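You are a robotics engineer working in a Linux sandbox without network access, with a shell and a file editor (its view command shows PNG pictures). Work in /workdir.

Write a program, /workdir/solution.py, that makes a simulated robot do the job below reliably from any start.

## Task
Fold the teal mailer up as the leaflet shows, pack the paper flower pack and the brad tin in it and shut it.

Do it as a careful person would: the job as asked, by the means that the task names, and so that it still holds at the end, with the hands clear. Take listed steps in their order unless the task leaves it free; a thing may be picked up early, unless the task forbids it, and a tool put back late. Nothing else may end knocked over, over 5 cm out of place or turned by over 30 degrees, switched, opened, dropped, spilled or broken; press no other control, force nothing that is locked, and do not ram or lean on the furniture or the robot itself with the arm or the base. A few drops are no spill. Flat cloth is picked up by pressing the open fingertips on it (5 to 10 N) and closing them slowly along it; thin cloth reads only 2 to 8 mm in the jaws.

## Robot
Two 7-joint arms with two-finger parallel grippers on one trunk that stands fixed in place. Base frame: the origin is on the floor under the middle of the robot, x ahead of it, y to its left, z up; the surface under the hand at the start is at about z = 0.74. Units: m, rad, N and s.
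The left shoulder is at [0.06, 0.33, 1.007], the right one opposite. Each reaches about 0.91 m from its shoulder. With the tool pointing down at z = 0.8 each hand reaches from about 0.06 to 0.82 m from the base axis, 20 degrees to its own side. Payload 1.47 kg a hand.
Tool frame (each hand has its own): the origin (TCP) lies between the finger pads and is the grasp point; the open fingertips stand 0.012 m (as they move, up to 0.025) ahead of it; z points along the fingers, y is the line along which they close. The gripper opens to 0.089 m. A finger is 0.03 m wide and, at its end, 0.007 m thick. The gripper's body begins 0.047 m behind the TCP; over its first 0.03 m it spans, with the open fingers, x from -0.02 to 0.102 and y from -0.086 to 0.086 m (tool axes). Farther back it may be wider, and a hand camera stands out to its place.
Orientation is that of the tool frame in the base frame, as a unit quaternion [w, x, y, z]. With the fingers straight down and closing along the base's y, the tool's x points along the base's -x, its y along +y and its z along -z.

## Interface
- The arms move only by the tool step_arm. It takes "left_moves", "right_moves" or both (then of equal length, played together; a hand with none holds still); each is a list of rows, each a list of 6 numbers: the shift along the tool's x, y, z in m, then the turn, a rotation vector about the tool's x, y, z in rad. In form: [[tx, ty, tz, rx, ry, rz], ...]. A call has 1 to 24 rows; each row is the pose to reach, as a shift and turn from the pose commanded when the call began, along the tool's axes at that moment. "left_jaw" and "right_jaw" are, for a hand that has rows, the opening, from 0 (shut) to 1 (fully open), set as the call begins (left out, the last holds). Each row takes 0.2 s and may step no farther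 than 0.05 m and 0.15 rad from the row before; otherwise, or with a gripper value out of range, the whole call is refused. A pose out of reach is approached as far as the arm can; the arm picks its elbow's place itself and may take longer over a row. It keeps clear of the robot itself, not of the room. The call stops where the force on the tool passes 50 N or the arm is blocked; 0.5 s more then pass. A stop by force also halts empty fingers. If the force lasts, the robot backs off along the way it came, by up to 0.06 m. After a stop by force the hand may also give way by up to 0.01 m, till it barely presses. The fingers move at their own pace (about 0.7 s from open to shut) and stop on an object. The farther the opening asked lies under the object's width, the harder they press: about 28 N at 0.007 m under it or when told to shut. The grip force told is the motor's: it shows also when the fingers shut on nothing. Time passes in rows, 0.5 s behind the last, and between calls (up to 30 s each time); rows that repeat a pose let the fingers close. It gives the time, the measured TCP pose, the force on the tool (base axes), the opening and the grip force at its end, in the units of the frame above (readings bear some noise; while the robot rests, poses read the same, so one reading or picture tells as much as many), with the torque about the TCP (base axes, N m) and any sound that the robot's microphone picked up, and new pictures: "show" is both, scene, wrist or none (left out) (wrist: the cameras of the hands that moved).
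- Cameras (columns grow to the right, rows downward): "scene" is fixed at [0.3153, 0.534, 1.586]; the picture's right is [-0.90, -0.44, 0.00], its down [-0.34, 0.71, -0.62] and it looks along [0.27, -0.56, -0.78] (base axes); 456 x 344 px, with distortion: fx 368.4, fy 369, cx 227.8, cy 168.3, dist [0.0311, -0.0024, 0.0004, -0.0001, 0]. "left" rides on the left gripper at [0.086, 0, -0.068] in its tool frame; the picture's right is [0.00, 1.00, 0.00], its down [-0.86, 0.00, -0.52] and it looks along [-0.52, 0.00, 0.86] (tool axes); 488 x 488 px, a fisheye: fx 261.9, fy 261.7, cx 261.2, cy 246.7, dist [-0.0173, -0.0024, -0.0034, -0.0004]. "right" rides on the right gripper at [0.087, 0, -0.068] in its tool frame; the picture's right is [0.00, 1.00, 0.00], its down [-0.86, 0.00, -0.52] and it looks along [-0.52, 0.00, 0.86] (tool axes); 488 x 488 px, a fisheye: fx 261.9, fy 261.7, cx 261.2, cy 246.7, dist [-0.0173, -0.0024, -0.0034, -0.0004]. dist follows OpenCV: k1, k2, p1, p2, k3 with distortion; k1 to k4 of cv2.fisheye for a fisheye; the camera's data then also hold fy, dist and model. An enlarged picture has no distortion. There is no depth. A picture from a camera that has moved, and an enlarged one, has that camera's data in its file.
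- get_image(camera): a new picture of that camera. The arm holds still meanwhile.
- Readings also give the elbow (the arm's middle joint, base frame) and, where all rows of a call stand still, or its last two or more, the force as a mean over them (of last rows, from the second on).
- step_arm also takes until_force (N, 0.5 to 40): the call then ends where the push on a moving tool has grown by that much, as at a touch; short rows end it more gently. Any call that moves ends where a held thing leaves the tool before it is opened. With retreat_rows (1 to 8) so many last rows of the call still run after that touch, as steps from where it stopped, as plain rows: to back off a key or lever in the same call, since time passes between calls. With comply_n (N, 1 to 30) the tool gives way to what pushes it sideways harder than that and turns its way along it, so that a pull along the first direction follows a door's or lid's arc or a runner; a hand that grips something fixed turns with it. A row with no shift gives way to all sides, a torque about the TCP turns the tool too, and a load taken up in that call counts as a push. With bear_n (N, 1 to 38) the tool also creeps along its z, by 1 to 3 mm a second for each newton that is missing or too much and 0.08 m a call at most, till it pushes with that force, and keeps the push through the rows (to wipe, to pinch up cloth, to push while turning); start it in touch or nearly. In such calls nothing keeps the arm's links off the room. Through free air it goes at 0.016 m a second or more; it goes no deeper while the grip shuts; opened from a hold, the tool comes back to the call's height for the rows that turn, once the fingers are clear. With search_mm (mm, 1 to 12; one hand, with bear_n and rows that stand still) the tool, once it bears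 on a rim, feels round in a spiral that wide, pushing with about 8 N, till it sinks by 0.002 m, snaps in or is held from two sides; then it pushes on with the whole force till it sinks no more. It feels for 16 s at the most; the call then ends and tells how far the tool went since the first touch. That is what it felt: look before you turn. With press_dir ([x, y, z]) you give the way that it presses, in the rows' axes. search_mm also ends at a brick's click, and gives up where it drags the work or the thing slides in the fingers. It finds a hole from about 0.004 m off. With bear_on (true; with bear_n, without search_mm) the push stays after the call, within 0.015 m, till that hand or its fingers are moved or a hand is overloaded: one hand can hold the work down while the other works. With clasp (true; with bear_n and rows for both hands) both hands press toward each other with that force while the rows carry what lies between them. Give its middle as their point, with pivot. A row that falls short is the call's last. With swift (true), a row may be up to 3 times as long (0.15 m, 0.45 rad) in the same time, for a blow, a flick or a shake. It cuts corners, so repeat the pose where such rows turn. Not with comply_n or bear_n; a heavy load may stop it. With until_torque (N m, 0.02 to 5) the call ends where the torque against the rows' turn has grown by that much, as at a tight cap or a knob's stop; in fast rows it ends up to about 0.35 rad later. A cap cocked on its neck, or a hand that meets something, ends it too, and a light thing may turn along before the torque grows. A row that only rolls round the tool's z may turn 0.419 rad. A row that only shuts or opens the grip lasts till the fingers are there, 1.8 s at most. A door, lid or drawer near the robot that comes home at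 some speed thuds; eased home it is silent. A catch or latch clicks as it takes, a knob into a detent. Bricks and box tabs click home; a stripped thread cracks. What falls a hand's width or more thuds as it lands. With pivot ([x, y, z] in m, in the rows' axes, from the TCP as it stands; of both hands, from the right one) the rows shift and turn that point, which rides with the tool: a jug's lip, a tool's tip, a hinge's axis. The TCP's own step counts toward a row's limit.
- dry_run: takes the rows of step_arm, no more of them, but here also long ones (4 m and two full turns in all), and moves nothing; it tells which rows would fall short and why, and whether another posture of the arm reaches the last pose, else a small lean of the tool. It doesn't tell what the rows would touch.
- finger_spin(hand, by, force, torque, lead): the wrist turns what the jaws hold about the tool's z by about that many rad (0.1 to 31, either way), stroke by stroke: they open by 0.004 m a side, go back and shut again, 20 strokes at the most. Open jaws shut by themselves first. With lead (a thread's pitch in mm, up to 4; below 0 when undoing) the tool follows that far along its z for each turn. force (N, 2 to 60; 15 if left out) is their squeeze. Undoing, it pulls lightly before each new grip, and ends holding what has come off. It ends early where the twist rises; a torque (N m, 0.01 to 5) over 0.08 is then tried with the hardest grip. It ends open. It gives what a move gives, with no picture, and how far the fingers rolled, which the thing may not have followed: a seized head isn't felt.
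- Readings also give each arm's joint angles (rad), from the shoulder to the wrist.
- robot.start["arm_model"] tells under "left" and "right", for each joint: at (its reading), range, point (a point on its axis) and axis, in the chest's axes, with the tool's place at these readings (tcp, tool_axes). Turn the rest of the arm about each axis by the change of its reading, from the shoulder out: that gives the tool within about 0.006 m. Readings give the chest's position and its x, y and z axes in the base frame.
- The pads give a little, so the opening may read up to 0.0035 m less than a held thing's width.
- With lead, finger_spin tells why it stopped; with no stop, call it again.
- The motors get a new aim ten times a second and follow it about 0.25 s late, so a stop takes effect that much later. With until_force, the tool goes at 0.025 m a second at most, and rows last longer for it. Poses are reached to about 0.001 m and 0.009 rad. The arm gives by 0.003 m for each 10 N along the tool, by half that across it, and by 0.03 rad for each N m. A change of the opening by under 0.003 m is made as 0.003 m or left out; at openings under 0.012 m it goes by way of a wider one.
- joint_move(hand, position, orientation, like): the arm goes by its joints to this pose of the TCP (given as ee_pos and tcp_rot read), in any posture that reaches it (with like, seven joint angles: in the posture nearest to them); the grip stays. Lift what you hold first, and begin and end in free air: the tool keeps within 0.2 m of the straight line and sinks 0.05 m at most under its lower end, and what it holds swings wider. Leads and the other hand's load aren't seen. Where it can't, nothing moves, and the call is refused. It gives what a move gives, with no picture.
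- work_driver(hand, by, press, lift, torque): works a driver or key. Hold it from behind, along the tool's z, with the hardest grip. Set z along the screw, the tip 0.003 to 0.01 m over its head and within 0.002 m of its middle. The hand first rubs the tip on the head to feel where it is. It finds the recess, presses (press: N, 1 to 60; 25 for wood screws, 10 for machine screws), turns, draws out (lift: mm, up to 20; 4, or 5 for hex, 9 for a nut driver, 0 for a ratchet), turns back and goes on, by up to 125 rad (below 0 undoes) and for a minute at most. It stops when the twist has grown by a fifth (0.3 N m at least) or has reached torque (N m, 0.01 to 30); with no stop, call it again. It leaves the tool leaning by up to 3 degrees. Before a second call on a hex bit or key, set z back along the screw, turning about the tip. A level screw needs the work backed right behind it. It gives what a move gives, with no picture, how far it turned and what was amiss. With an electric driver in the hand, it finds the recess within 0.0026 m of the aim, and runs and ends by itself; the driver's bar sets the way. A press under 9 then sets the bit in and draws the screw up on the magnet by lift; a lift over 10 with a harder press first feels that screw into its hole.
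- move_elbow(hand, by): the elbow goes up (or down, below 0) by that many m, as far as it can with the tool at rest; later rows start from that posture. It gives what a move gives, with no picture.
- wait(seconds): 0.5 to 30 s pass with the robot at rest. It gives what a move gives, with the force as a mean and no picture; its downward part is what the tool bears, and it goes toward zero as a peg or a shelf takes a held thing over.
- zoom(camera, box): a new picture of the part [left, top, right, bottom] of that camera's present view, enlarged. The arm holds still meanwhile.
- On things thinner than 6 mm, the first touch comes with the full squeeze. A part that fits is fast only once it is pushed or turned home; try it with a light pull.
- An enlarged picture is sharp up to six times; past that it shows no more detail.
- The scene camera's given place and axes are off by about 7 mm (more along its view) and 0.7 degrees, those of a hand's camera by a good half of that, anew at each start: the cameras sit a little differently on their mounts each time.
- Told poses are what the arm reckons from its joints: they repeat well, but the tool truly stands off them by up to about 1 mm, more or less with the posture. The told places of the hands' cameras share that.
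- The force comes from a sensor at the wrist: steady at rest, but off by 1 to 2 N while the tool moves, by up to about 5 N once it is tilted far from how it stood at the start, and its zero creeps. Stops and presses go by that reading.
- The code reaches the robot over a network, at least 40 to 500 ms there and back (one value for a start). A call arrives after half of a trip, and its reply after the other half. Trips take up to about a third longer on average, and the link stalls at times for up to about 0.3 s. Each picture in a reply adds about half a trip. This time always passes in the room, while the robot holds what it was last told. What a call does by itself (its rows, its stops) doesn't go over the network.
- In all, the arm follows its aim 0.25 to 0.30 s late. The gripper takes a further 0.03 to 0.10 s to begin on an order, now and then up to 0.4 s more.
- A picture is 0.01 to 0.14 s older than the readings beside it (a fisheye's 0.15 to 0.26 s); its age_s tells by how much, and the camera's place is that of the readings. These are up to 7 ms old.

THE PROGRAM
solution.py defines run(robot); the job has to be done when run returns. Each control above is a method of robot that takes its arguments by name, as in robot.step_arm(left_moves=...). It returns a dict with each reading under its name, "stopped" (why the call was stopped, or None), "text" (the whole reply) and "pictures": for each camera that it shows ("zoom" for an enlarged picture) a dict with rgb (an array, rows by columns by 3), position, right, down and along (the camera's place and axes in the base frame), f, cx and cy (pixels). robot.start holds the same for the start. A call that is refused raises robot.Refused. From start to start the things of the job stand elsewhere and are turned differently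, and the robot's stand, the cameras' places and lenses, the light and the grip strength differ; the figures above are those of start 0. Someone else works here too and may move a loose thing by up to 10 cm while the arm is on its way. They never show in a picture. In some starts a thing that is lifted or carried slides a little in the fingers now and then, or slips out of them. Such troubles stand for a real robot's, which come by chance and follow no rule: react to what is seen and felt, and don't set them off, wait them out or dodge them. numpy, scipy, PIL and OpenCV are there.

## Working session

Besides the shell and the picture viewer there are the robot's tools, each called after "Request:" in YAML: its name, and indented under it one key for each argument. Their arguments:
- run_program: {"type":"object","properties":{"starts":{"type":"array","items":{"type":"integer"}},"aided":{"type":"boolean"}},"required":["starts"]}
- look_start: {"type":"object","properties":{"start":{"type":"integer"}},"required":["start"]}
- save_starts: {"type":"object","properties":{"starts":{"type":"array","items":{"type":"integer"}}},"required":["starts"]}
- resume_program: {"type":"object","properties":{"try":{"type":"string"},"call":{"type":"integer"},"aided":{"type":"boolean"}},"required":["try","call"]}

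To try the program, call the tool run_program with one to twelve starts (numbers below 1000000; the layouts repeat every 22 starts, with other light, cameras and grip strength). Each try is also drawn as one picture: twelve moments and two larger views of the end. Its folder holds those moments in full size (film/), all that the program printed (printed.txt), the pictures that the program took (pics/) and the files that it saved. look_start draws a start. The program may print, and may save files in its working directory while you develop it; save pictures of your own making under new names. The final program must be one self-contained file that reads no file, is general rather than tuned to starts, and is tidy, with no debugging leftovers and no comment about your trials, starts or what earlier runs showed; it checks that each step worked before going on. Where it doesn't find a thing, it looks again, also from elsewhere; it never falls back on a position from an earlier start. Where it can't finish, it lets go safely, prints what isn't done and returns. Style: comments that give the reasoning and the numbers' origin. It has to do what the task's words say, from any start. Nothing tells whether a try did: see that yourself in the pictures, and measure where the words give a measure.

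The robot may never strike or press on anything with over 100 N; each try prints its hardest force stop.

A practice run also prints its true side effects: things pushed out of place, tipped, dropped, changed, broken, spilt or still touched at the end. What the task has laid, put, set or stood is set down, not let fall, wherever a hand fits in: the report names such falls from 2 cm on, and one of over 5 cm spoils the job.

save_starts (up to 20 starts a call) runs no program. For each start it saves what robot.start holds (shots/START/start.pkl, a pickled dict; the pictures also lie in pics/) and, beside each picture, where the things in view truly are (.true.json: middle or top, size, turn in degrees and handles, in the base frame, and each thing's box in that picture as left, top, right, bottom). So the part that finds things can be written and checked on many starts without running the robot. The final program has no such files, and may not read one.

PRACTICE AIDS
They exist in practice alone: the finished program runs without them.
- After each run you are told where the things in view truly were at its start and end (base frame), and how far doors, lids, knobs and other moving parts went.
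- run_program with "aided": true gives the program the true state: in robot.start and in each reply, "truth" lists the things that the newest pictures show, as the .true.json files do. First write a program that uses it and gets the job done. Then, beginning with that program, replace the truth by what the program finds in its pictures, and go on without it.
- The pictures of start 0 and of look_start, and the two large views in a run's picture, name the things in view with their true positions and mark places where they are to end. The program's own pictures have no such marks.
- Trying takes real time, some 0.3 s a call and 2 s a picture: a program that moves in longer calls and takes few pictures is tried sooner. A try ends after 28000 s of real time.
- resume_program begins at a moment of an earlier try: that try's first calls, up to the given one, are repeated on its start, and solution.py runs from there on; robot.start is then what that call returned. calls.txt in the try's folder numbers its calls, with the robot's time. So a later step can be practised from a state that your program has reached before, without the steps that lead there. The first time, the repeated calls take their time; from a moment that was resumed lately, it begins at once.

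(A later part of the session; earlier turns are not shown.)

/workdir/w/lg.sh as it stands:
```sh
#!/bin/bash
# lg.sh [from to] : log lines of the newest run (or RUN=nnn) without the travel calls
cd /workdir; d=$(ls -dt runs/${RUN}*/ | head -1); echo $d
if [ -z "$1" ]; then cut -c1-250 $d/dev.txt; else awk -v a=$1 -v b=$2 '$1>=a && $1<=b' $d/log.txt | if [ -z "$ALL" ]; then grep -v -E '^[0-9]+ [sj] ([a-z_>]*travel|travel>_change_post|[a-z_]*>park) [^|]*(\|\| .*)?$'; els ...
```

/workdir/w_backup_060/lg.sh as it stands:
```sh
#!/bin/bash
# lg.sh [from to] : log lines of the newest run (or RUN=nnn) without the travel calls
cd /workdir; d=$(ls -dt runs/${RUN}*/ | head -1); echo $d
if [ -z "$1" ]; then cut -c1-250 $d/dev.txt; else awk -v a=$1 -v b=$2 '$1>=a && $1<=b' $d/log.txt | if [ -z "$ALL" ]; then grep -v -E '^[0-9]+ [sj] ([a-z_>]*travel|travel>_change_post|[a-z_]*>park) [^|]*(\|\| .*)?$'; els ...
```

Request:
run_program:
  starts: [24,25,26,27,29,30,32]
  aided: true

```text
start 24: the program ran to its end; ended at 950 s after 523 calls; force stops 0; side effects: none; picture: runs/060_start24/film.png
truly, at the start (base frame, m): teal mailer middle [0.536, -0.095, 0.741], turned -91.0 degrees; paper flower pack middle [0.587, 0.312, 0.749], turned -121.0 degrees; teal mailer inside top [0.54, -0.095, 0.743], turned -91.0 degrees; brad tin middle [0.602, -0.366, 0.749], turned 33.0 degrees; teal mailer right inner wall middle [0.531, -0.281, 0.741], turned to 0.0 degrees (shut 90.0, open 0.0); teal mailer right wall top middle [0.532, -0.248, 0.741], turned to 0.0 degrees (shut 90.0, open 0.0); teal mailer right outer wall middle [0.533, -0.214, 0.741], turned to -0.0 degrees (shut 90.0, open 0.0); teal mailer right front ear middle [0.451, -0.202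, 0.741], turned to -0.0 degrees (shut 90.0, open 0.0); teal mailer left inner wall middle [0.54, 0.091, 0.741], turned to 0.0 degrees (shut 90.0, open 0.0); teal mailer left front ear middle [0.456, 0.015, 0.741], turned to -0.0 degrees (shut 90.0, open 0.0); teal mailer right back ear middle [0.616, -0.206, 0.741], turned to 0.0 degrees (shut 90.0, open 0.0); teal mailer left wall top middle [0.539, 0.057, 0.741], turned to 0.0 degrees (shut 90.0, open 0.0); teal mailer left outer wall middle [0.538, 0.024, 0.741], turned to -0.0 degrees (shut 90.0, open 0.0); teal mailer front wall middle [0.452, -0.093, 0.741], turned to 0.0 degrees (shut 90.0, open 0.0); teal mailer left back ear middle [0.621, 0.011, 0.741], turned to 0.0 degrees (shut 90.0, open 0.0); teal mailer back wall middle [0.62, -0.097, 0.741], turned to -0.0 degrees (shut 90.0, open 0.0)
truly, at the end (base frame, m): teal mailer left wall top middle [0.489, 0.086, 0.803], turned to 81.8 degrees (shut 90.0, open 0.0); teal mailer right wall top middle [0.494, -0.084, 0.803], turned to 81.9 degrees (shut 90.0, open 0.0); teal mailer left outer wall middle [0.489, 0.089, 0.772], turned to 89.6 degrees (shut 90.0, open 0.0); teal mailer right outer wall middle [0.494, -0.088, 0.772], turned to 89.6 degrees (shut 90.0, open 0.0); teal mailer left lid wing middle [0.49, 0.078, 0.78], turned to 88.9 degrees (shut 90.0, open 0.0); teal mailer right lid wing middle [0.494, -0.076, 0.78], turned to 88.9 degrees (shut 90.0, open 0.0); teal mailer left inner wall middle [0.49, 0.082, 0.774], turned to 97.5 degrees (shut 90.0, open 0.0); teal mailer right inner wall middle [0.494, -0.08, 0.773], turned to 97.4 degrees (shut 90.0, open 0.0); teal mailer lid middle [0.492, 0.001, 0.802], turned to 89.2 degrees (shut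 90.0, open 0.0); teal mailer back wall middle [0.545, 0.002, 0.772], turned to 91.3 degrees (shut 90.0, open 0.0); teal mailer tuck flap middle [0.441, 0.0, 0.775], turned to 90.4 degrees (shut 90.0, open 0.0); teal mailer front wall middle [0.438, 0.0, 0.772], turned to 89.1 degrees (shut 90.0, open 0.0)
truly, parts that move: teal mailer right inner wall turns from 90 (shut) to 0 (open) degrees: 0 at the start, 0 to 108.9 on the way, 97.4 at the end; teal mailer right wall top turns from 90 (shut) to 0 (open) degrees: 0 at the start, 0 to 98.9 on the way, 81.9 at the end; teal mailer right outer wall turns from 90 (shut) to 0 (open) degrees: -0 at the start, -0 to 90.4 on the way, 89.6 at the end; teal mailer right front ear turns from 90 (shut) to 0 (open) degrees: -0 at the start, -0 to 172 on the way, 89.5 at the end; teal mailer left inner wall turns from 90 (shut) to 0 (open) degrees: 0 at the start, 0 to 99.3 on the way, 97.5 at the end; teal mailer left front ear turns from 90 (shut) to 0 (open) degrees: -0 at the start, -0.1 to 172 on the way, 89.5 at the end; teal mailer right back ear turns from 90 (shut) to 0 (open) degrees: 0 at the start, 0 to 172 on the way, 89.5 at the end; teal mailer left wall top turns from 90 (shut) to 0 (open) degrees: 0 at the start, 0 to 99.3 on the way, 81.8 at the end
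[523] ALL DONE 523

start 25: the program ran to its end; ended at 986 s after 489 calls; force stops 0; side effects: none; picture: runs/060_start25/film.png
truly, at the start (base frame, m): teal mailer middle [0.556, -0.163, 0.741], turned -101.0 degrees; paper flower pack middle [0.634, 0.274, 0.749], turned -11.0 degrees; teal mailer inside top [0.56, -0.164, 0.743], turned -101.0 degrees; brad tin middle [0.655, -0.373, 0.749], turned 40.0 degrees; teal mailer right inner wall middle [0.521, -0.346, 0.741], turned to 0.0 degrees (shut 90.0, open 0.0); teal mailer right wall top middle [0.527, -0.314, 0.741], turned to 0.0 degrees (shut 90.0, open 0.0); teal mailer right outer wall middle [0.533, -0.28, 0.741], turned to -0.0 degrees (shut 90.0, open 0.0); teal mailer right front ear middle [0.454, -0.254, 0.741], turned to -0.0 degrees (shut 90.0, open 0.0); teal mailer right back ear middle [0.617, -0.285, 0.741], turned to 0.0 degrees (shut 90.0, open 0.0); teal mailer left front ear middle [0.495, -0.041, 0.741], turned to -0.0 degrees (shut 90.0, open 0.0); teal mailer left inner wall middle [0.591, 0.019, 0.741], turned to 0.0 degrees (shut 90.0, open 0.0); teal mailer left wall top middle [0.585, -0.013, 0.741], turned to 0.0 degrees (shut 90.0, open 0.0); teal mailer front wall middle [0.474, -0.148, 0.741], turned to 0.0 degrees (shut 90.0, open 0.0); teal mailer left outer wall middle [0.578, -0.046, 0.741], turned to -0.0 degrees (shut 90.0, open 0.0); teal mailer right lid wing middle [0.701, -0.292, 0.741], turned to 0.0 degrees (shut 90.0, open 0.0); teal mailer back wall middle [0.639, -0.179, 0.741], turned to -0.0 degrees (shut 90.0, open 0.0)
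truly, at the end (base frame, m): teal mailer right wall top middle [0.507, -0.087, 0.803], turned to 83.6 degrees (shut 90.0, open 0.0); teal mailer left wall top middle [0.5, 0.083, 0.803], turned to 81.3 degrees (shut 90.0, open 0.0); teal mailer right outer wall middle [0.507, -0.09, 0.772], turned to 89.6 degrees (shut 90.0, open 0.0); teal mailer right lid wing middle [0.507, -0.079, 0.779], turned to 89.0 degrees (shut 90.0, open 0.0); teal mailer left outer wall middle [0.5, 0.087, 0.772], turned to 89.6 degrees (shut 90.0, open 0.0); teal mailer right inner wall middle [0.506, -0.083, 0.773], turned to 95.7 degrees (shut 90.0, open 0.0); teal mailer left lid wing middle [0.501, 0.076, 0.779], turned to 89.0 degrees (shut 90.0, open 0.0); teal mailer left inner wall middle [0.5, 0.08, 0.774], turned to 98.0 degrees (shut 90.0, open 0.0); teal mailer lid middle [0.503, -0.002, 0.801], turned to 90.3 degrees (shut 90.0, open 0.0); teal mailer front wall middle [0.449, -0.004, 0.772], turned to 89.1 degrees (shut 90.0, open 0.0); teal mailer back wall middle [0.556, 0.0, 0.772], turned to 91.3 degrees (shut 90.0, open 0.0)
truly, parts that move: teal mailer right inner wall turns from 90 (shut) to 0 (open) degrees: 0 at the start, 0 to 109.8 on the way, 95.7 at the end; teal mailer right wall top turns from 90 (shut) to 0 (open) degrees: 0 at the start, 0 to 98.3 on the way, 83.6 at the end; teal mailer right outer wall turns from 90 (shut) to 0 (open) degrees: -0 at the start, -0.1 to 90.4 on the way, 89.6 at the end; teal mailer right front ear turns from 90 (shut) to 0 (open) degrees: -0 at the start, -0 to 172 on the way, 89.5 at the end; teal mailer right back ear turns from 90 (shut) to 0 (open) degrees: 0 at the start, 0 to 171.7 on the way, 89.5 at the end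; teal mailer left front ear turns from 90 (shut) to 0 (open) degrees: -0 at the start, -0.2 to 172 on the way, 89.5 at the end; teal mailer left inner wall turns from 90 (shut) to 0 (open) degrees: 0 at the start, 0 to 109.4 on the way, 98 at the end; teal mailer left wall top turns from 90 (shut) to 0 (open) degrees: 0 at the start, 0 to 98.5 on the way, 81.3 at the end
[489] ALL DONE 489

start 26: the program ran to its end; ended at 954 s after 521 calls; force stops 0; side effects: none; picture: runs/060_start26/film.png
truly, at the start (base frame, m): teal mailer middle [0.553, -0.062, 0.741], turned -104.0 degrees; paper flower pack middle [0.612, 0.23, 0.749], turned 126.0 degrees; teal mailer inside top [0.557, -0.063, 0.743], turned -104.0 degrees; brad tin middle [0.639, -0.376, 0.749], turned -65.0 degrees; teal mailer left inner wall middle [0.599, 0.119, 0.741], turned to 0.0 degrees (shut 90.0, open 0.0); teal mailer left wall top middle [0.59, 0.086, 0.741], turned to 0.0 degrees (shut 90.0, open 0.0); teal mailer left outer wall middle [0.582, 0.054, 0.741], turned to -0.0 degrees (shut 90.0, open 0.0); teal mailer left front ear middle [0.499, 0.063, 0.741], turned to -0.0 degrees (shut 90.0, open 0.0); teal mailer left back ear middle [0.66, 0.023, 0.741], turned to 0.0 degrees (shut 90.0, open 0.0); teal mailer left lid wing middle [0.739, -0.006, 0.741], turned to 0.0 degrees (shut 90.0, open 0.0); teal mailer front wall middle [0.472, -0.041, 0.741], turned to 0.0 degrees (shut 90.0, open 0.0); teal mailer right front ear middle [0.446, -0.147, 0.741], turned to -0.0 degrees (shut 90.0, open 0.0); teal mailer back wall middle [0.635, -0.082, 0.741], turned to -0.0 degrees (shut 90.0, open 0.0); teal mailer right inner wall middle [0.508, -0.242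, 0.741], turned to 0.0 degrees (shut 90.0, open 0.0); teal mailer right wall top middle [0.516, -0.21, 0.741], turned to 0.0 degrees (shut 90.0, open 0.0); teal mailer right outer wall middle [0.524, -0.177, 0.741], turned to -0.0 degrees (shut 90.0, open 0.0)
truly, at the end (base frame, m): teal mailer left wall top middle [0.5, 0.085, 0.803], turned to 81.2 degrees (shut 90.0, open 0.0); teal mailer right wall top middle [0.506, -0.085, 0.803], turned to 83.2 degrees (shut 90.0, open 0.0); teal mailer left outer wall middle [0.5, 0.088, 0.772], turned to 89.6 degrees (shut 90.0, open 0.0); teal mailer right outer wall middle [0.506, -0.089, 0.772], turned to 89.6 degrees (shut 90.0, open 0.0); teal mailer left lid wing middle [0.5, 0.077, 0.779], turned to 89.0 degrees (shut 90.0, open 0.0); teal mailer right lid wing middle [0.506, -0.078, 0.779], turned to 89.0 degrees (shut 90.0, open 0.0); teal mailer left inner wall middle [0.5, 0.081, 0.774], turned to 98.0 degrees (shut 90.0, open 0.0); teal mailer right inner wall middle [0.506, -0.082, 0.773], turned to 96.1 degrees (shut 90.0, open 0.0); teal mailer lid middle [0.503, 0.0, 0.802], turned to 89.8 degrees (shut 90.0, open 0.0); teal mailer back wall middle [0.556, 0.002, 0.772], turned to 91.3 degrees (shut 90.0, open 0.0); teal mailer front wall middle [0.449, -0.002, 0.772], turned to 89.1 degrees (shut 90.0, open 0.0)
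truly, parts that move: teal mailer left inner wall turns from 90 (shut) to 0 (open) degrees: 0 at the start, 0 to 109.9 on the way, 98 at the end; teal mailer left wall top turns from 90 (shut) to 0 (open) degrees: 0 at the start, 0 to 99.1 on the way, 81.2 at the end; teal mailer left outer wall turns from 90 (shut) to 0 (open) degrees: -0 at the start, -1.2 to 90.4 on the way, 89.6 at the end; teal mailer left front ear turns from 90 (shut) to 0 (open) degrees: -0 at the start, -0 to 172 on the way, 89.5 at the end; teal mailer left back ear turns from 90 (shut) to 0 (open) degrees: 0 at the start, -0.3 to 172 on the way, 89.5 at the end; teal mailer left lid wing turns from 90 (shut) to 0 (open) degrees: 0 at the start, -0.7 to 91.8 on the way, 89 at the end; teal mailer front wall turns from 90 (shut) to 0 (open) degrees: 0 at the start, -0.2 to 95 on the way, 89.1 at the end; teal mailer right front ear turns from 90 (shut) to 0 (open) degrees: -0 at the start, -0 to 172 on the way, 89.5 at the end
[521] ALL DONE 521

start 27: the program ran to its end; ended at 991 s after 508 calls; force stops 0; side effects: none; picture: runs/060_start27/film.png
truly, at the start (base frame, m): teal mailer middle [0.485, 0.025, 0.741], turned -62.0 degrees; paper flower pack middle [0.522, 0.246, 0.749], turned 61.0 degrees; teal mailer inside top [0.488, 0.027, 0.743], turned -62.0 degrees; brad tin middle [0.56, -0.325, 0.749], turned -125.0 degrees; teal mailer left wall top middle [0.414, 0.16, 0.741], turned to 0.0 degrees (shut 90.0, open 0.0); teal mailer left inner wall middle [0.398, 0.19, 0.741], turned to 0.0 degrees (shut 90.0, open 0.0); teal mailer left outer wall middle [0.429, 0.13, 0.741], turned to -0.0 degrees (shut 90.0, open 0.0); teal mailer left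 back ear middle [0.507, 0.159, 0.741], turned to 0.0 degrees (shut 90.0, open 0.0); teal mailer left front ear middle [0.361, 0.082, 0.741], turned to -0.0 degrees (shut 90.0, open 0.0); teal mailer right front ear middle [0.462, -0.109, 0.741], turned to -0.0 degrees (shut 90.0, open 0.0); teal mailer left lid wing middle [0.586, 0.191, 0.741], turned to 0.0 degrees (shut 90.0, open 0.0); teal mailer back wall middle [0.559, 0.064, 0.741], turned to -0.0 degrees (shut 90.0, open 0.0); teal mailer front wall middle [0.411, -0.014, 0.741], turned to 0.0 degrees (shut 90.0, open 0.0); teal mailer right wall top middle [0.556, -0.11, 0.741], turned to 0.0 degrees (shut 90.0, open 0.0); teal mailer right inner wall middle [0.572, -0.14, 0.741], turned to 0.0 degrees (shut 90.0, open 0.0); teal mailer right outer wall middle [0.54, -0.08, 0.741], turned to -0.0 degrees (shut 90.0, open 0.0)
truly, at the end (base frame, m): teal mailer left wall top middle [0.488, 0.089, 0.803], turned to 82.5 degrees (shut 90.0, open 0.0); teal mailer right wall top middle [0.495, -0.082, 0.803], turned to 82.5 degrees (shut 90.0, open 0.0); teal mailer left outer wall middle [0.488, 0.092, 0.772], turned to 89.6 degrees (shut 90.0, open 0.0); teal mailer left lid wing middle [0.489, 0.081, 0.779], turned to 89.0 degrees (shut 90.0, open 0.0); teal mailer right outer wall middle [0.495, -0.085, 0.772], turned to 89.6 degrees (shut 90.0, open 0.0); teal mailer left inner wall middle [0.488, 0.085, 0.773], turned to 96.8 degrees (shut 90.0, open 0.0); teal mailer right lid wing middle [0.495, -0.074, 0.779], turned to 89.0 degrees (shut 90.0, open 0.0); teal mailer right inner wall middle [0.495, -0.078, 0.773], turned to 96.8 degrees (shut 90.0, open 0.0); teal mailer lid middle [0.492, 0.003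, 0.802], turned to 89.5 degrees (shut 90.0, open 0.0); teal mailer back wall middle [0.544, 0.006, 0.772], turned to 91.3 degrees (shut 90.0, open 0.0); teal mailer front wall middle [0.438, 0.001, 0.772], turned to 89.1 degrees (shut 90.0, open 0.0); mailer leaflet middle [0.9, -0.1, 0.873], turned -86.0 degrees
truly, parts that move: teal mailer left wall top turns from 90 (shut) to 0 (open) degrees: 0 at the start, 0 to 99.2 on the way, 82.5 at the end; teal mailer left inner wall turns from 90 (shut) to 0 (open) degrees: 0 at the start, 0 to 109.5 on the way, 96.8 at the end; teal mailer left outer wall turns from 90 (shut) to 0 (open) degrees: -0 at the start, -1.6 to 90.4 on the way, 89.6 at the end; teal mailer left back ear turns from 90 (shut) to 0 (open) degrees: 0 at the start, -0.6 to 172 on the way, 89.5 at the end; teal mailer left front ear turns from 90 (shut) to 0 (open) degrees: -0 at the start, -0.2 to 172 on the way, 89.5 at the end; teal mailer right front ear turns from 90 (shut) to 0 (open) degrees: -0 at the start, -0 to 172 on the way, 89.5 at the end; teal mailer left lid wing turns from 90 (shut) to 0 (open) degrees: 0 at the start, -0.2 to 92.7 on the way, 89 at the end; teal mailer back wall turns from 90 (shut) to 0 (open) degrees: -0 at the start, -0.1 to 137.3 on the way, 91.3 at the end
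[508] ALL DONE 508

start 29: the program ran to its end; ended at 942 s after 507 calls; force stops 0; side effects: none; picture: runs/060_start29/film.png
truly, at the start (base frame, m): teal mailer middle [0.551, -0.014, 0.741], turned -106.0 degrees; paper flower pack middle [0.539, 0.272, 0.749], turned -165.0 degrees; teal mailer inside top [0.555, -0.015, 0.743], turned -106.0 degrees; brad tin middle [0.574, -0.402, 0.749], turned -27.0 degrees; teal mailer right inner wall middle [0.501, -0.193, 0.741], turned to 0.0 degrees (shut 90.0, open 0.0); teal mailer right wall top middle [0.51, -0.161, 0.741], turned to 0.0 degrees (shut 90.0, open 0.0); teal mailer right back ear middle [0.601, -0.14, 0.741], turned to 0.0 degrees (shut 90.0, open 0.0); teal mailer right outer wall middle [0.519, -0.128, 0.741], turned to -0.0 degrees (shut 90.0, open 0.0); teal mailer right lid wing middle [0.685, -0.154, 0.741], turned to 0.0 degrees (shut 90.0, open 0.0); teal mailer left front ear middle [0.5, 0.113, 0.741], turned to -0.0 degrees (shut 90.0, open 0.0); teal mailer right front ear middle [0.442, -0.096, 0.741], turned to -0.0 degrees (shut 90.0, open 0.0); teal mailer back wall middle [0.632, -0.036, 0.741], turned to -0.0 degrees (shut 90.0, open 0.0); teal mailer left wall top middle [0.592, 0.134, 0.741], turned to 0.0 degrees (shut 90.0, open 0.0); teal mailer left inner wall middle [0.601, 0.166, 0.741], turned to 0.0 degrees (shut 90.0, open 0.0); teal mailer left outer wall middle [0.583, 0.101, 0.741], turned to -0.0 degrees (shut 90.0, open 0.0); teal mailer front wall middle [0.47, 0.009, 0.741], turned to 0.0 degrees (shut 90.0, open 0.0)
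truly, at the end (base frame, m): teal mailer left wall top middle [0.491, 0.086, 0.803], turned to 84.1 degrees (shut 90.0, open 0.0); teal mailer right wall top middle [0.494, -0.084, 0.803], turned to 82.0 degrees (shut 90.0, open 0.0); teal mailer left outer wall middle [0.491, 0.09, 0.772], turned to 89.6 degrees (shut 90.0, open 0.0); teal mailer left lid wing middle [0.491, 0.079, 0.78], turned to 88.9 degrees (shut 90.0, open 0.0); teal mailer right outer wall middle [0.495, -0.087, 0.772], turned to 89.6 degrees (shut 90.0, open 0.0); teal mailer right lid wing middle [0.494, -0.076, 0.78], turned to 88.9 degrees (shut 90.0, open 0.0); teal mailer left inner wall middle [0.491, 0.082, 0.773], turned to 95.2 degrees (shut 90.0, open 0.0); teal mailer right inner wall middle [0.494, -0.08, 0.773], turned to 97.3 degrees (shut 90.0, open 0.0); teal mailer lid middle [0.493, 0.001, 0.802], turned to 89.2 degrees (shut 90.0, open 0.0); teal mailer back wall middle [0.546, 0.002, 0.772], turned to 91.3 degrees (shut 90.0, open 0.0); teal mailer tuck flap middle [0.442, 0.0, 0.775], turned to 90.4 degrees (shut 90.0, open 0.0); teal mailer front wall middle [0.439, 0.0, 0.772], turned to 89.1 degrees (shut 90.0, open 0.0); mailer leaflet middle [0.933, -0.13, 0.873], turned -94.0 degrees
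truly, parts that move: teal mailer right inner wall turns from 90 (shut) to 0 (open) degrees: 0 at the start, 0 to 109.9 on the way, 97.3 at the end; teal mailer right wall top turns from 90 (shut) to 0 (open) degrees: 0 at the start, 0 to 98.8 on the way, 82 at the end; teal mailer right back ear turns from 90 (shut) to 0 (open) degrees: 0 at the start, 0 to 172 on the way, 89.5 at the end; teal mailer right outer wall turns from 90 (shut) to 0 (open) degrees: -0 at the start, -0 to 90.4 on the way, 89.6 at the end; teal mailer right lid wing turns from 90 (shut) to 0 (open) degrees: 0 at the start, 0 to 91.2 on the way, 88.9 at the end; teal mailer left front ear turns from 90 (shut) to 0 (open) degrees: -0 at the start, -0.2 to 172 on the way, 89.5 at the end; teal mailer right front ear turns from 90 (shut) to 0 (open) degrees: -0 at the start, -0 to 172 on the way, 89.5 at the end; teal mailer back wall turns from 90 (shut) to 0 (open) degrees: -0 at the start, -0.1 to 136.5 on the way, 91.3 at the end
[507] ALL DONE 507

start 30: the program ran to its end; ended at 962 s after 512 calls; force stops 0; side effects: none; picture: runs/060_start30/film.png
truly, at the start (base frame, m): teal mailer middle [0.51, -0.024, 0.741], turned -82.0 degrees; paper flower pack middle [0.509, 0.353, 0.749], turned -17.0 degrees; teal mailer inside top [0.514, -0.024, 0.743], turned -82.0 degrees; brad tin middle [0.579, -0.311, 0.749], turned 151.0 degrees; teal mailer left inner wall middle [0.485, 0.16, 0.741], turned to 0.0 degrees (shut 90.0, open 0.0); teal mailer left wall top middle [0.49, 0.127, 0.741], turned to 0.0 degrees (shut 90.0, open 0.0); teal mailer right front ear middle [0.442, -0.143, 0.741], turned to -0.0 degrees (shut 90.0, open 0.0); teal mailer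 left outer wall middle [0.494, 0.094, 0.741], turned to -0.0 degrees (shut 90.0, open 0.0); teal mailer right inner wall middle [0.535, -0.209, 0.741], turned to 0.0 degrees (shut 90.0, open 0.0); teal mailer right wall top middle [0.53, -0.176, 0.741], turned to 0.0 degrees (shut 90.0, open 0.0); teal mailer left front ear middle [0.414, 0.072, 0.741], turned to -0.0 degrees (shut 90.0, open 0.0); teal mailer left back ear middle [0.577, 0.094, 0.741], turned to 0.0 degrees (shut 90.0, open 0.0); teal mailer right outer wall middle [0.526, -0.142, 0.741], turned to -0.0 degrees (shut 90.0, open 0.0); teal mailer front wall middle [0.427, -0.035, 0.741], turned to 0.0 degrees (shut 90.0, open 0.0); teal mailer left lid wing middle [0.662, 0.097, 0.741], turned to 0.0 degrees (shut 90.0, open 0.0); teal mailer right back ear middle [0.606, -0.121, 0.741], turned to 0.0 degrees (shut 90.0, open 0.0)
truly, at the end (base frame, m): teal mailer right wall top middle [0.496, -0.085, 0.803], turned to 82.8 degrees (shut 90.0, open 0.0); teal mailer left wall top middle [0.489, 0.085, 0.803], turned to 82.9 degrees (shut 90.0, open 0.0); teal mailer right outer wall middle [0.496, -0.089, 0.772], turned to 89.6 degrees (shut 90.0, open 0.0); teal mailer left outer wall middle [0.489, 0.088, 0.772], turned to 89.6 degrees (shut 90.0, open 0.0); teal mailer right lid wing middle [0.496, -0.077, 0.779], turned to 88.9 degrees (shut 90.0, open 0.0); teal mailer left lid wing middle [0.489, 0.077, 0.779], turned to 88.9 degrees (shut 90.0, open 0.0); teal mailer right inner wall middle [0.496, -0.081, 0.773], turned to 96.5 degrees (shut 90.0, open 0.0); teal mailer left inner wall middle [0.489, 0.081, 0.773], turned to 96.4 degrees (shut 90.0, open 0.0); teal mailer lid middle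 [0.493, 0.0, 0.802], turned to 89.5 degrees (shut 90.0, open 0.0); teal mailer back wall middle [0.545, 0.002, 0.772], turned to 91.3 degrees (shut 90.0, open 0.0); teal mailer front wall middle [0.439, -0.002, 0.772], turned to 89.1 degrees (shut 90.0, open 0.0)
truly, parts that move: teal mailer left inner wall turns from 90 (shut) to 0 (open) degrees: 0 at the start, 0 to 109.8 on the way, 96.4 at the end; teal mailer left wall top turns from 90 (shut) to 0 (open) degrees: 0 at the start, 0 to 99.2 on the way, 82.9 at the end; teal mailer right front ear turns from 90 (shut) to 0 (open) degrees: -0 at the start, -0 to 172 on the way, 89.5 at the end; teal mailer left outer wall turns from 90 (shut) to 0 (open) degrees: -0 at the start, -1.2 to 90.4 on the way, 89.6 at the end; teal mailer right inner wall turns from 90 (shut) to 0 (open) degrees: 0 at the start, 0 to 100 on the way, 96.5 at the end; teal mailer right wall top turns from 90 (shut) to 0 (open) degrees: 0 at the start, 0 to 98.9 on the way, 82.8 at the end; teal mailer left front ear turns from 90 (shut) to 0 (open) degrees: -0 at the start, -0 to 172 on the way, 89.5 at the end; teal mailer left back ear turns from 90 (shut) to 0 (open) degrees: 0 at the start, -0.4 to 172 on the way, 89.5 at the end
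[512] ALL DONE 512

start 32: the program ran to its end; ended at 876 s after 507 calls; force stops 0; side effects: none; picture: runs/060_start32/film.png
truly, at the start (base frame, m): teal mailer middle [0.461, 0.081, 0.741], turned -77.0 degrees; paper flower pack middle [0.538, 0.397, 0.749], turned -59.0 degrees; teal mailer inside top [0.465, 0.082, 0.743], turned -77.0 degrees; brad tin middle [0.489, -0.297, 0.749], turned -149.0 degrees; teal mailer left inner wall middle [0.419, 0.262, 0.741], turned to 0.0 degrees (shut 90.0, open 0.0); teal mailer left wall top middle [0.426, 0.229, 0.741], turned to 0.0 degrees (shut 90.0, open 0.0); teal mailer left outer wall middle [0.434, 0.197, 0.741], turned to -0.0 degrees (shut 90.0, open 0.0); teal mailer left back ear middle [0.517, 0.205, 0.741], turned to 0.0 degrees (shut 90.0, open 0.0); teal mailer right inner wall middle [0.503, -0.101, 0.741], turned to 0.0 degrees (shut 90.0, open 0.0); teal mailer right wall top middle [0.495, -0.068, 0.741], turned to 0.0 degrees (shut 90.0, open 0.0); teal mailer right front ear middle [0.405, -0.044, 0.741], turned to -0.0 degrees (shut 90.0, open 0.0); teal mailer left front ear middle [0.356, 0.168, 0.741], turned to -0.0 degrees (shut 90.0, open 0.0); teal mailer right outer wall middle [0.488, -0.035, 0.741], turned to -0.0 degrees (shut 90.0, open 0.0); teal mailer left lid wing middle [0.601, 0.215, 0.741], turned to 0.0 degrees (shut 90.0, open 0.0); teal mailer back wall middle [0.543, 0.1, 0.741], turned to -0.0 degrees (shut 90.0, open 0.0); teal mailer right back ear middle [0.566, -0.006, 0.741], turned to 0.0 degrees (shut 90.0, open 0.0)
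truly, at the end (base frame, m): teal mailer right wall top middle [0.492, -0.085, 0.803], turned to 82.2 degrees (shut 90.0, open 0.0); teal mailer left wall top middle [0.493, 0.085, 0.803], turned to 81.9 degrees (shut 90.0, open 0.0); teal mailer right outer wall middle [0.492, -0.088, 0.772], turned to 89.6 degrees (shut 90.0, open 0.0); teal mailer left outer wall middle [0.493, 0.089, 0.772], turned to 89.6 degrees (shut 90.0, open 0.0); teal mailer right lid wing middle [0.492, -0.077, 0.778], turned to 89.0 degrees (shut 90.0, open 0.0); teal mailer left lid wing middle [0.494, 0.078, 0.778], turned to 89.0 degrees (shut 90.0, open 0.0); teal mailer right inner wall middle [0.492, -0.081, 0.773], turned to 97.0 degrees (shut 90.0, open 0.0); teal mailer left inner wall middle [0.493, 0.082, 0.773], turned to 97.4 degrees (shut 90.0, open 0.0); teal mailer lid middle [0.493, 0.0, 0.801], turned to 90.9 degrees (shut 90.0, open 0.0); teal mailer back wall middle [0.545, 0.0, 0.772], turned to 91.3 degrees (shut 90.0, open 0.0); teal mailer front wall middle [0.438, 0.001, 0.772], turned to 89.1 degrees (shut 90.0, open 0.0); mailer leaflet middle [0.909, 0.055, 0.873], turned -89.0 degrees
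truly, parts that move: teal mailer left inner wall turns from 90 (shut) to 0 (open) degrees: 0 at the start, 0 to 109.5 on the way, 97.4 at the end; teal mailer left wall top turns from 90 (shut) to 0 (open) degrees: 0 at the start, 0 to 99.1 on the way, 81.9 at the end; teal mailer left outer wall turns from 90 (shut) to 0 (open) degrees: -0 at the start, -1.1 to 90.4 on the way, 89.6 at the end; teal mailer left back ear turns from 90 (shut) to 0 (open) degrees: 0 at the start, -0.4 to 172 on the way, 89.5 at the end; teal mailer right inner wall turns from 90 (shut) to 0 (open) degrees: 0 at the start, 0 to 109.5 on the way, 97 at the end; teal mailer right wall top turns from 90 (shut) to 0 (open) degrees: 0 at the start, 0 to 99.1 on the way, 82.2 at the end; teal mailer right front ear turns from 90 (shut) to 0 (open) degrees: -0 at the start, -0 to 172 on the way, 89.5 at the end; teal mailer left front ear turns from 90 (shut) to 0 (open) degrees: -0 at the start, -0.1 to 172 on the way, 89.5 at the end
[507] ALL DONE 507
```

```bash
cd /workdir; cp -r w w_backup_060 2>/dev/null; for s in 24 25 26 27 29 30 32; do echo == $s; RUN=060_start$s w/lg.sh | grep -E 'wall x|ears|FE=|flap=|OW=|^\[.*(pack|tin) \[(49|50|51)' | grep -v == | cut -c1-150; done
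```

```text
== 24
[207] look x=496(-0.4) y=0(+0.5) yaw=0(+0.3) pitch=0(+0.0?) FW=60(+0.0?) BW=59(+0.0?) LFE=90(-0.2) LBE=90(-0.3)
[248] look x=496(-1.0) y=0(+0.1) yaw=-0(+0.4) pitch=0(+0.0?) FW=61(+0.0?) BW=57(+0.0?) RFE=89(-0.7) RBE=90(-0.9)
[288] wall x=495(-1.2) y=0(+0.5) yaw=0(+0.5) BW=90(+0.0)
[302] wall x=493(-0.5) y=0(-3.1) yaw=0(+0.6) BW=90(+0.1)
[331] look x=493(-0.4) y=1(+0.2) yaw=0(+0.8) pitch=0(+0.0?) FW=89(+0.0?) BW=90(+0.0?) ROW=90(-1.1) RWT=81(+9.3) RIW=98(-8.3)
[378] look x=493(-0.5) y=1(-0.1) yaw=1(+0.5) pitch=0(+0.0?) FW=89(+0.0?) BW=90(+0.0?) LOW=90(-0.6) LWT=81(+8.9) LIW=98(-7.9)
[410]   paper flower pack [495.8  46.7   0. ] [-1.2  1.7 -1. ]
[442]   brad tin [498.9 -18.5   0. ] [ 1.9 -1.5  0. ]
[468] look x=493(+0.4) y=0(+1.1) yaw=1(+0.2) lid=3(+0.0?) flap=48(-1.0) LW=-0(-0.0) RW=0(-0.1)
[510] look x=495(-2.8) y=1(+0.4) yaw=1(+0.6) lid=71(+0.0?) flap=108(+0.0?) LW=88(-0.5) RW=88(-0.5)
[523] look x=492(-1.4) y=1(+0.2) yaw=2(+0.1) lid=90(+0.0?) flap=90(+0.0?) LW=89(-0.9) RW=89(-0.9)
== 25
[176] look x=507(-0.8) y=2(-1.4) yaw=0(+0.3) pitch=0(+0.0?) FW=60(+0.0?) BW=55(+0.0?) LFE=90(-1.2) LBE=92(-0.5)
[217] look x=508(-1.7) y=2(-1.2) yaw=-0(+0.8) pitch=1(+0.0?) FW=60(+0.0?) BW=58(+0.0?) RFE=90(-1.2) RBE=91(-1.0)
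[257] wall x=508(-1.7) y=0(+0.0) yaw=0(+0.7) BW=87(-0.3)
[271] wall x=508(-1.4) y=0(-1.4) yaw=1(+0.8) BW=87(-0.5)
[299] look x=507(-1.2) y=0(-0.1) yaw=1(+0.4) pitch=1(+0.0?) FW=90(+0.0?) BW=88(+0.0?) ROW=90(-0.9) RWT=83(+7.0) RIW=96(-6.2)
[345] look x=507(-1.8) y=-1(-0.2) yaw=1(+0.3) pitch=1(+0.0?) FW=90(+0.0?) BW=90(+0.0?) LOW=90(+0.5) LWT=81(+9.2) LIW=98(-8.3)
[377]   paper flower pack [505.6  43.    2. ] [-3.4 -1.   1. ]
[408]   brad tin [505.3 -20.6   0. ] [-0.7 -0.6  0. ]
[434] look x=506(-1.6) y=0(-1.5) yaw=1(+0.5) lid=4(+0.0?) flap=45(+0.0?) LW=0(-0.5) RW=0(+0.4)
[476] look x=506(-4.0) y=-2(-1.0) yaw=2(+0.3) lid=70(+1.9) flap=105(+0.0?) LW=88(-0.5) RW=88(-0.5)
[489] look x=503(-3.1) y=-2(-0.5) yaw=2(+0.2) lid=90(+0.9) flap=90(+0.0?) LW=89(-1.0) RW=89(-1.0)
== 26
[207] look x=508(-1.7) y=1(-0.3) yaw=0(+0.2) pitch=0(+0.0?) FW=60(+0.0?) BW=59(+0.0?) LFE=90(-0.7) LBE=91(-0.1)
[248] look x=508(-1.7) y=0(-0.0) yaw=0(+0.1) pitch=0(+0.0?) FW=60(+0.0?) BW=54(+0.0?) RFE=90(-1.1) RBE=90(-0.9)
[288] wall x=507(-1.4) y=1(+0.1) yaw=0(+0.3) BW=89(+0.3)
[302] wall x=506(-0.8) y=1(-1.0) yaw=0(+0.5) BW=89(+0.3)
[331] look x=506(-1.1) y=2(-0.3) yaw=0(+0.5) pitch=0(+0.0?) FW=90(+0.0?) BW=90(+0.0?) ROW=90(-1.3) RWT=82(+7.6) RIW=97(-6.8)
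[377] look x=506(-1.7) y=1(+0.3) yaw=1(+0.3) pitch=0(+0.0?) FW=90(+0.0?) BW=90(+0.0?) LOW=90(-0.5) LWT=81(+9.3) LIW=98(-8.4)
[409]   paper flower pack [507.8  47.3   0. ] [-2.2  1.3 -1. ]
[440]   brad tin [508.4 -16.6   0. ] [ 0.4 -0.6  0. ]
[466] look x=505(-1.6) y=1(+0.3) yaw=1(+0.4) lid=3(+0.0?) flap=48(-1.5) LW=-0(-0.0) RW=0(-0.2)
[508] look x=505(-4.0) y=0(-0.2) yaw=2(+0.1) lid=72(+0.0?) flap=105(+0.0?) LW=88(-0.5) RW=88(-0.5)
[521] look x=503(-3.0) y=0(-0.8) yaw=2(+0.3) lid=90(+0.0?) flap=90(+0.0?) LW=89(-1.0) RW=89(-1.0)
== 27
[15]   paper flower pack [518.2 247.5  60. ] [-3.8  1.5 -1. ]
[20]   paper flower pack [518.3 244.5  60. ] [-3.7 -1.5 -1. ]
[22]   paper flower pack [518.9 244.9  60. ] [-3.1 -1.1 -1. ]
[194] look x=495(-1.8) y=1(+0.1) yaw=0(+0.7) pitch=0(+0.0?) FW=60(+0.0?) BW=54(+0.0?) LFE=90(+0.3) LBE=92(-0.5)
[235] look x=497(-1.7) y=0(+0.7) yaw=0(+0.5) pitch=0(+0.0?) FW=60(+0.0?) BW=55(+0.0?) RFE=90(-1.4) RBE=90(-0.8)
[275] wall x=497(-3.4) y=1(-0.2) yaw=0(+1.0) BW=90(-0.8)
[289] wall x=495(-4.0) y=1(-0.0) yaw=1(+0.0) BW=90(-1.0)
[318] look x=494(-1.2) y=1(+0.8) yaw=1(+0.6) pitch=1(+0.0?) FW=91(+0.0?) BW=90(+0.0?) ROW=90(-0.8) RWT=82(+8.3) RIW=97(-7.4)
[364] look x=493(-1.3) y=2(+0.7) yaw=2(+0.5) pitch=0(+0.0?) FW=90(+0.0?) BW=90(+0.0?) LOW=90(-0.7) LWT=82(+7.9) LIW=97(-7.0)
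[396]   paper flower pack [492.6  50.    0. ] [-3.4  2.  -2. ]
[428]   brad tin [494.5 -14.5   0. ] [-0.5  0.5  0. ]
[454] look x=494(-1.4) y=2(+0.4) yaw=2(+0.5) lid=4(+0.0?) flap=48(-1.9) LW=0(-0.1) RW=0(+0.3)
[495] look x=495(-4.2) y=4(-0.0) yaw=2(+0.4) lid=70(+1.8) flap=107(+0.0?) LW=88(-0.5) RW=88(-0.5)
[508] look x=492(-3.2) y=3(+0.9) yaw=2(+0.6) lid=90(+0.8) flap=90(+0.0?) LW=89(-1.0) RW=89(-1.0)
== 29
[192] look x=495(-0.7) y=0(+0.3) yaw=0(+0.2) pitch=0(+0.0?) FW=60(+0.0?) BW=58(+0.0?) LFE=90(+0.1) LBE=91(-0.4)
[233] look x=495(-1.0) y=1(-0.4) yaw=0(+0.2) pitch=0(+0.0?) FW=61(+0.0?) BW=57(+0.0?) RFE=90(+0.8) RBE=90(-1.1)
[273] wall x=495(-0.9) y=0(+1.2) yaw=0(+0.2) BW=88(+0.2)
[287] wall x=496(-1.6) y=1(-1.9) yaw=0(+0.2) BW=88(+0.7)
[316] look x=495(-0.3) y=1(+1.2) yaw=0(+0.7) pitch=0(+0.0?) FW=90(+0.0?) BW=88(+0.0?) ROW=90(-0.6) RWT=81(+8.9) RIW=98(-8.0)
[362] look x=495(-0.5) y=2(+1.3) yaw=1(+0.3) pitch=0(+0.0?) FW=90(+0.0?) BW=90(+0.0?) LOW=90(-0.6) LWT=84(+6.4) LIW=96(-5.6)
[394]   paper flower pack [497.1  49.    0. ] [-0.9  1.  -1. ]
[426]   brad tin [494.9 -14.3   0. ] [-2.1 -0.3 -0. ]
[452] look x=494(-0.3) y=2(+0.6) yaw=1(+0.6) lid=3(+0.0?) flap=48(-1.4) LW=0(-0.2) RW=0(-0.2)
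[494] look x=495(-2.5) y=2(-0.5) yaw=1(+0.2) lid=72(+0.0?) flap=107(+0.0?) LW=88(-0.5) RW=88(-0.5)
[507] look x=493(-2.5) y=1(-0.1) yaw=1(-0.0) lid=90(+0.0?) flap=90(+0.0?) LW=89(-0.9) RW=89(-0.9)
== 30
[18]   paper flower pack [505.5 356.1 -16. ] [-3.5  3.1  1. ]
[23]   paper flower pack [512.2 351.4 -18. ] [ 3.2 -1.6 -1. ]
[25]   paper flower pack [512.  350.5 -18. ] [ 3.  -2.5 -1. ]
[196] look x=494(-0.8) y=1(-0.1) yaw=0(+0.6) pitch=0(+0.0?) FW=60(+0.0?) BW=57(+0.0?) LFE=90(+0.4) LBE=92(+0.3)
[237] look x=495(-0.6) y=0(+0.2) yaw=0(+0.4) pitch=0(+0.0?) FW=61(+0.0?) BW=56(+0.0?) RFE=90(-1.4) RBE=89(-0.8)
[277] wall x=495(-1.2) y=0(+1.4) yaw=0(+0.8) BW=88(+0.1)
[291] wall x=494(-2.1) y=2(-5.9) yaw=1(+0.7) BW=88(-0.7)
[321] look x=494(-0.9) y=0(+1.0) yaw=1(+0.6) pitch=0(+0.0?) FW=90(+0.0?) BW=89(+0.0?) ROW=90(-1.0) RWT=82(+8.6) RIW=98(-7.7)
[367] look x=494(-0.9) y=1(+0.1) yaw=1(+0.4) pitch=0(+0.0?) FW=90(+0.0?) BW=90(+0.0?) LOW=90(-0.9) LWT=83(+7.6) LIW=97(-6.6)
[399]   paper flower pack [493.1  46.9   0. ] [-1.9  0.9 -1. ]
[431]   brad tin [497.  -16.9   0. ] [ 3.   0.1 -0. ]
[457] look x=494(-0.8) y=0(+0.4) yaw=2(+0.4) lid=3(+0.0?) flap=48(-1.8) LW=-0(-0.1) RW=0(+0.2)
[499] look x=496(-3.5) y=0(+0.0) yaw=2(+0.6) lid=70(+1.7) flap=103(+3.3) LW=88(-0.5) RW=88(-0.5)
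[512] look x=493(-2.5) y=0(-0.2) yaw=2(+0.7) lid=90(+0.2) flap=90(-0.1) LW=89(-0.9) RW=89(-0.9)
== 32
[193] look x=496(-0.9) y=-1(+0.7) yaw=-0(+0.1) pitch=-1(+0.0?) FW=61(+0.0?) BW=57(+0.0?) LFE=90(-0.3) LBE=89(-1.9)
[234] look x=495(-0.6) y=0(+0.4) yaw=0(-0.1) pitch=-0(+0.0?) FW=61(+0.0?) BW=56(+0.0?) RFE=90(+0.0) RBE=90(-1.2)
[274] wall x=495(-1.0) y=0(+0.9) yaw=0(-0.1) BW=89(+0.2)
[288] wall x=494(-0.3) y=0(-1.0) yaw=0(-0.1) BW=89(+0.7)
[317] look x=494(-0.4) y=0(+0.9) yaw=0(+0.0) pitch=0(+0.0?) FW=90(+0.0?) BW=89(+0.0?) ROW=90(-0.2) RWT=81(+8.9) RIW=98(-8.1)
[363] look x=494(-0.1) y=0(+0.5) yaw=0(-0.4) pitch=0(+0.0?) FW=90(+0.0?) BW=90(+0.0?) LOW=90(-0.0) LWT=82(+11.9) LIW=98(-4.7)
[395]   paper flower pack [498.9  46.   -2. ] [-0.1  1.  -1. ]
[426]   brad tin [494.2 -18.1   0. ] [ 0.2 -0.1  0. ]
[452] look x=493(+0.1) y=1(+0.7) yaw=0(-0.4) lid=3(+0.0?) flap=48(-0.3) LW=-0(+0.2) RW=0(+9.7)
[494] look x=495(-2.5) y=1(+0.4) yaw=-1(+0.3) lid=70(+2.2) flap=103(-3.3) LW=88(-0.5) RW=88(-0.5)
[507] look x=492(-1.4) y=0(+0.7) yaw=-0(-0.3) lid=91(+0.4) flap=89(+1.3) LW=89(-1.0) RW=89(-1.0)
```

```bash
cd /workdir && for d in runs/058_* runs/060_*; do echo -n "${d#runs/} "; grep -E ' fold_side [LR]\[-1[0-9.]+ -?[78][0-9.]+ 6[0-9.]+\] F\[[^]]*\] g0' $d/log.txt | sed -E 's/^([0-9]+) s fold_side //; s/\|\|.*//; s/heard: //; s/ g0.0//' | tr '\n' ';'; echo; done | cut -c1-260; grep -n 'click' runs/058_start28/log.txt | cut -c1-260; awk '$1>=308 && $1<=318' runs/058_start28/log.txt | cut -c1-220
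```

```text
058_start19 R[-16.7 -80.9 63.5] F[-3.3 -0.5 11.3] e6.7 | click, click ;L[-16. 80.8 63.8] F[-3. 0.3 12.3] e7.0 | click, click ;
058_start23 R[-15.7 -81.3 63.6] F[-2.7 -1.2 10.8] e6.7 | click, click ;L[-15.5 80.9 63.8] F[-1.7 -0.6 12.3] e7.0 | click, click ;
058_start28 R[-16.3 -81.2 63.6] F[-3. 0.3 13.2] e6.7 | click, click ;L[-16.1 80.7 64.3] F[-2.6 0.6 13.2] e7.4 | click, click ;
058_start33 R[-15.5 -80.9 63.6] F[-1.4 0.3 13.2] e6.7 | click, click ;L[-15.6 80.9 63.4] F[-1.6 -0.5 12.3] e6.6 | click, click ;
058_start37 R[-15.9 -81.1 63.6] F[-2.9 -1.1 10.2] e6.7 | click, click ;L[-16. 80.7 63.5] F[-4.2 0. 12.2] e6.7 | click, click ;
058_start38 R[-15.9 -80.8 64.] F[-1.6 0.4 12.2] e7.2 | click, click ;L[-15.4 80.6 63.5] F[-2.1 -0.3 12.8] e6.7 | click, click ;
060_start24 R[-15.9 -80.6 63.2] F[-3.1 -0.4 11.3] e6.4 | click, click ;L[-16.1 80.7 63.6] F[-3.2 -0.4 11.8] e6.8 ;
060_start25 R[-16.3 -81. 63.6] F[-3.9 -1.1 13.3] e6.7 | click, click ;L[-16.3 81.2 63.6] F[-2.7 0.4 10.6] e6.7 | click, click ;
060_start26 R[-15.9 -81.1 63.5] F[-3.4 -0.7 12.9] e6.6 | click, click ;L[-15.8 80.7 63.7] F[-2.7 -0.1 11.1] e6.9 | click, click ;
060_start27 R[-15.9 -81. 63.6] F[-3.2 -1.5 13.] e6.7 | click, click ;L[-15.6 81. 63.1] F[-1.7 0.3 12.2] e6.2 | click, click ;
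060_start29 R[-15.7 -80.8 63.6] F[-1.6 0.6 11.9] e6.8 | click, click ;L[-15.8 81. 63.3] F[-2.4 0.4 12.6] e6.4 ;
060_start30 R[-15.4 -81. 63.7] F[-2.3 -0.1 12.9] e6.8 ;L[-15.8 81.5 63.6] F[-3.1 2.3 13.1] e6.7 | click, click ;
060_start32 R[-15.7 -80.4 64.2] F[-1.6 0.5 12.3] e7.4 | click, click ;L[-15.8 81. 63.6] F[-2.3 0.7 11.2] e6.7 | click, click ;
245:265 s fold_side R[-16.3 -81.2 63.6] F[-3. 0.3 13.2] g0.0 e6.7 | heard: click, click || M(510,1,-1,t0) LFE=90 RFE=90 LBE=90 FW=90 ROW=90 RWT=81 RIW=98 BW=87 RBE=90
289:311 s fold_side L[-16.1 80.7 64.3] F[-2.6 0.6 13.2] g0.0 e7.4 | heard: click, click || M(510,3,-1,t0) LIW=94 LWT=86 LOW=90 LFE=90 RFE=90 LBE=90 ROW=90 RWT=81 RIW=99 RBE=90
308 s fold_side>set_jaws L[-16.4 85.4 8.5] F[0.4 0. -0.4] g24.5 e0.3 || M(510,3,-1,t0) LIW=101 LWT=78 LOW=90 LFE=90 RFE=90 LBE=90 FW=90 ROW=90 RWT=81 RIW=99 RBE=90
309 s fold_side>lift_off L[-16.1 86.5 78.3] F[0.3 0.2 -0.3] g24.5 e1.1 || M(510,3,-1,t0) LIW=101 LWT=78 LOW=90 LFE=90 RFE=90 LBE=90 FW=90 ROW=90 RWT=81 RIW=99 RBE=90
310 s fold_side>set_jaws L[-16. 86.4 78.] F[0.1 0.2 -0.4] g0.0 e1.1 || M(510,3,-1,t0) LIW=100 LWT=79 LOW=90 LFE=90 RFE=90 LBE=90 FW=90 ROW=90 RWT=81 RIW=99 RBE=90
311 s fold_side L[-16.1 80.7 64.3] F[-2.6 0.6 13.2] g0.0 e7.4 | heard: click, click || M(510,3,-1,t0) LIW=94 LWT=86 LOW=90 LFE=90 RFE=90 LBE=90 ROW=90 RWT=81 RIW=99 RBE=90
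312 s fold_side L[-16.3 85.6 89.7] F[0.1 0.6 -0.6] g0.0 e0.7 || M(510,3,-1,t0) LIW=93 LWT=86 LOW=90 LFE=90 RFE=90 LBE=90 ROW=90 RWT=81 RIW=99 RBE=90
313 s unpinch>set_jaws R[-0. -84.6 14.2] F[0.4 0.2 0.1] g24.5 e0.4 || M(510,3,-1,t0) LIW=93 LWT=86 LOW=90 LFE=90 RFE=90 LBE=90 ROW=90 RWT=81 RIW=98 RBE=90
314 s fold_side>unpinch R[-15.2 -84.3 92.4] F[0.2 0.1 0.] g24.5 e0.7 || M(510,3,-1,t0) LIW=93 LWT=86 LOW=90 LFE=90 RFE=90 LBE=90 ROW=90 RWT=81 RIW=98 RBE=90
315 s travel>park L[-85.6 276.2 265.2] F[0. 0.1 -0.3] g0.0 e0.5 R[-69.9 -283. 265.] F[0.1 -0.1 0.1] g24.5 e0.6 || M(510,3,-1,t0) LIW=93 LWT=86 LOW=90 LFE=90 RFE=90 LBE=90 ROW=90 RWT=81 RIW=98
316 j travel>_change_post L[12.1 181.9 278.2] F[0. 0.7 -0.4] g0.0 e0.5 q[0.59, 0.15, -0.61, 1.74, -2.53, -0.96, -0.29] || M(510,3,-1,t0) LIW=93 LWT=86 LOW=90 LFE=90 RFE=90 LBE=90 RWT=81 BW=89 lid=2
317 j travel>_change_post L[122.9 173.4 352.8] F[0.1 0.5 -0.5] g0.0 e0.5 q[0.49, 0.1, -0.56, 1.81, -2.06, -0.61, -0.54] || M(510,3,-1,t0) LWT=86 LOW=90 RFE=90 LBE=90 ROW=90 RWT=81 RIW=98 lid=2 RBE=90
318 j travel>_change_post L[199.1 270.2 415.3] F[0.1 1.2 -0.7] g0.0 e1.4 q[0.41, 0.06, -0.54, 1.87, -1.63, -0.26, -0.76] || M(510,3,-1,t0) LWT=86 RFE=90 FW=90 ROW=90 RWT=81 RIW=98 BW=89 lid=2 RBE=90
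```

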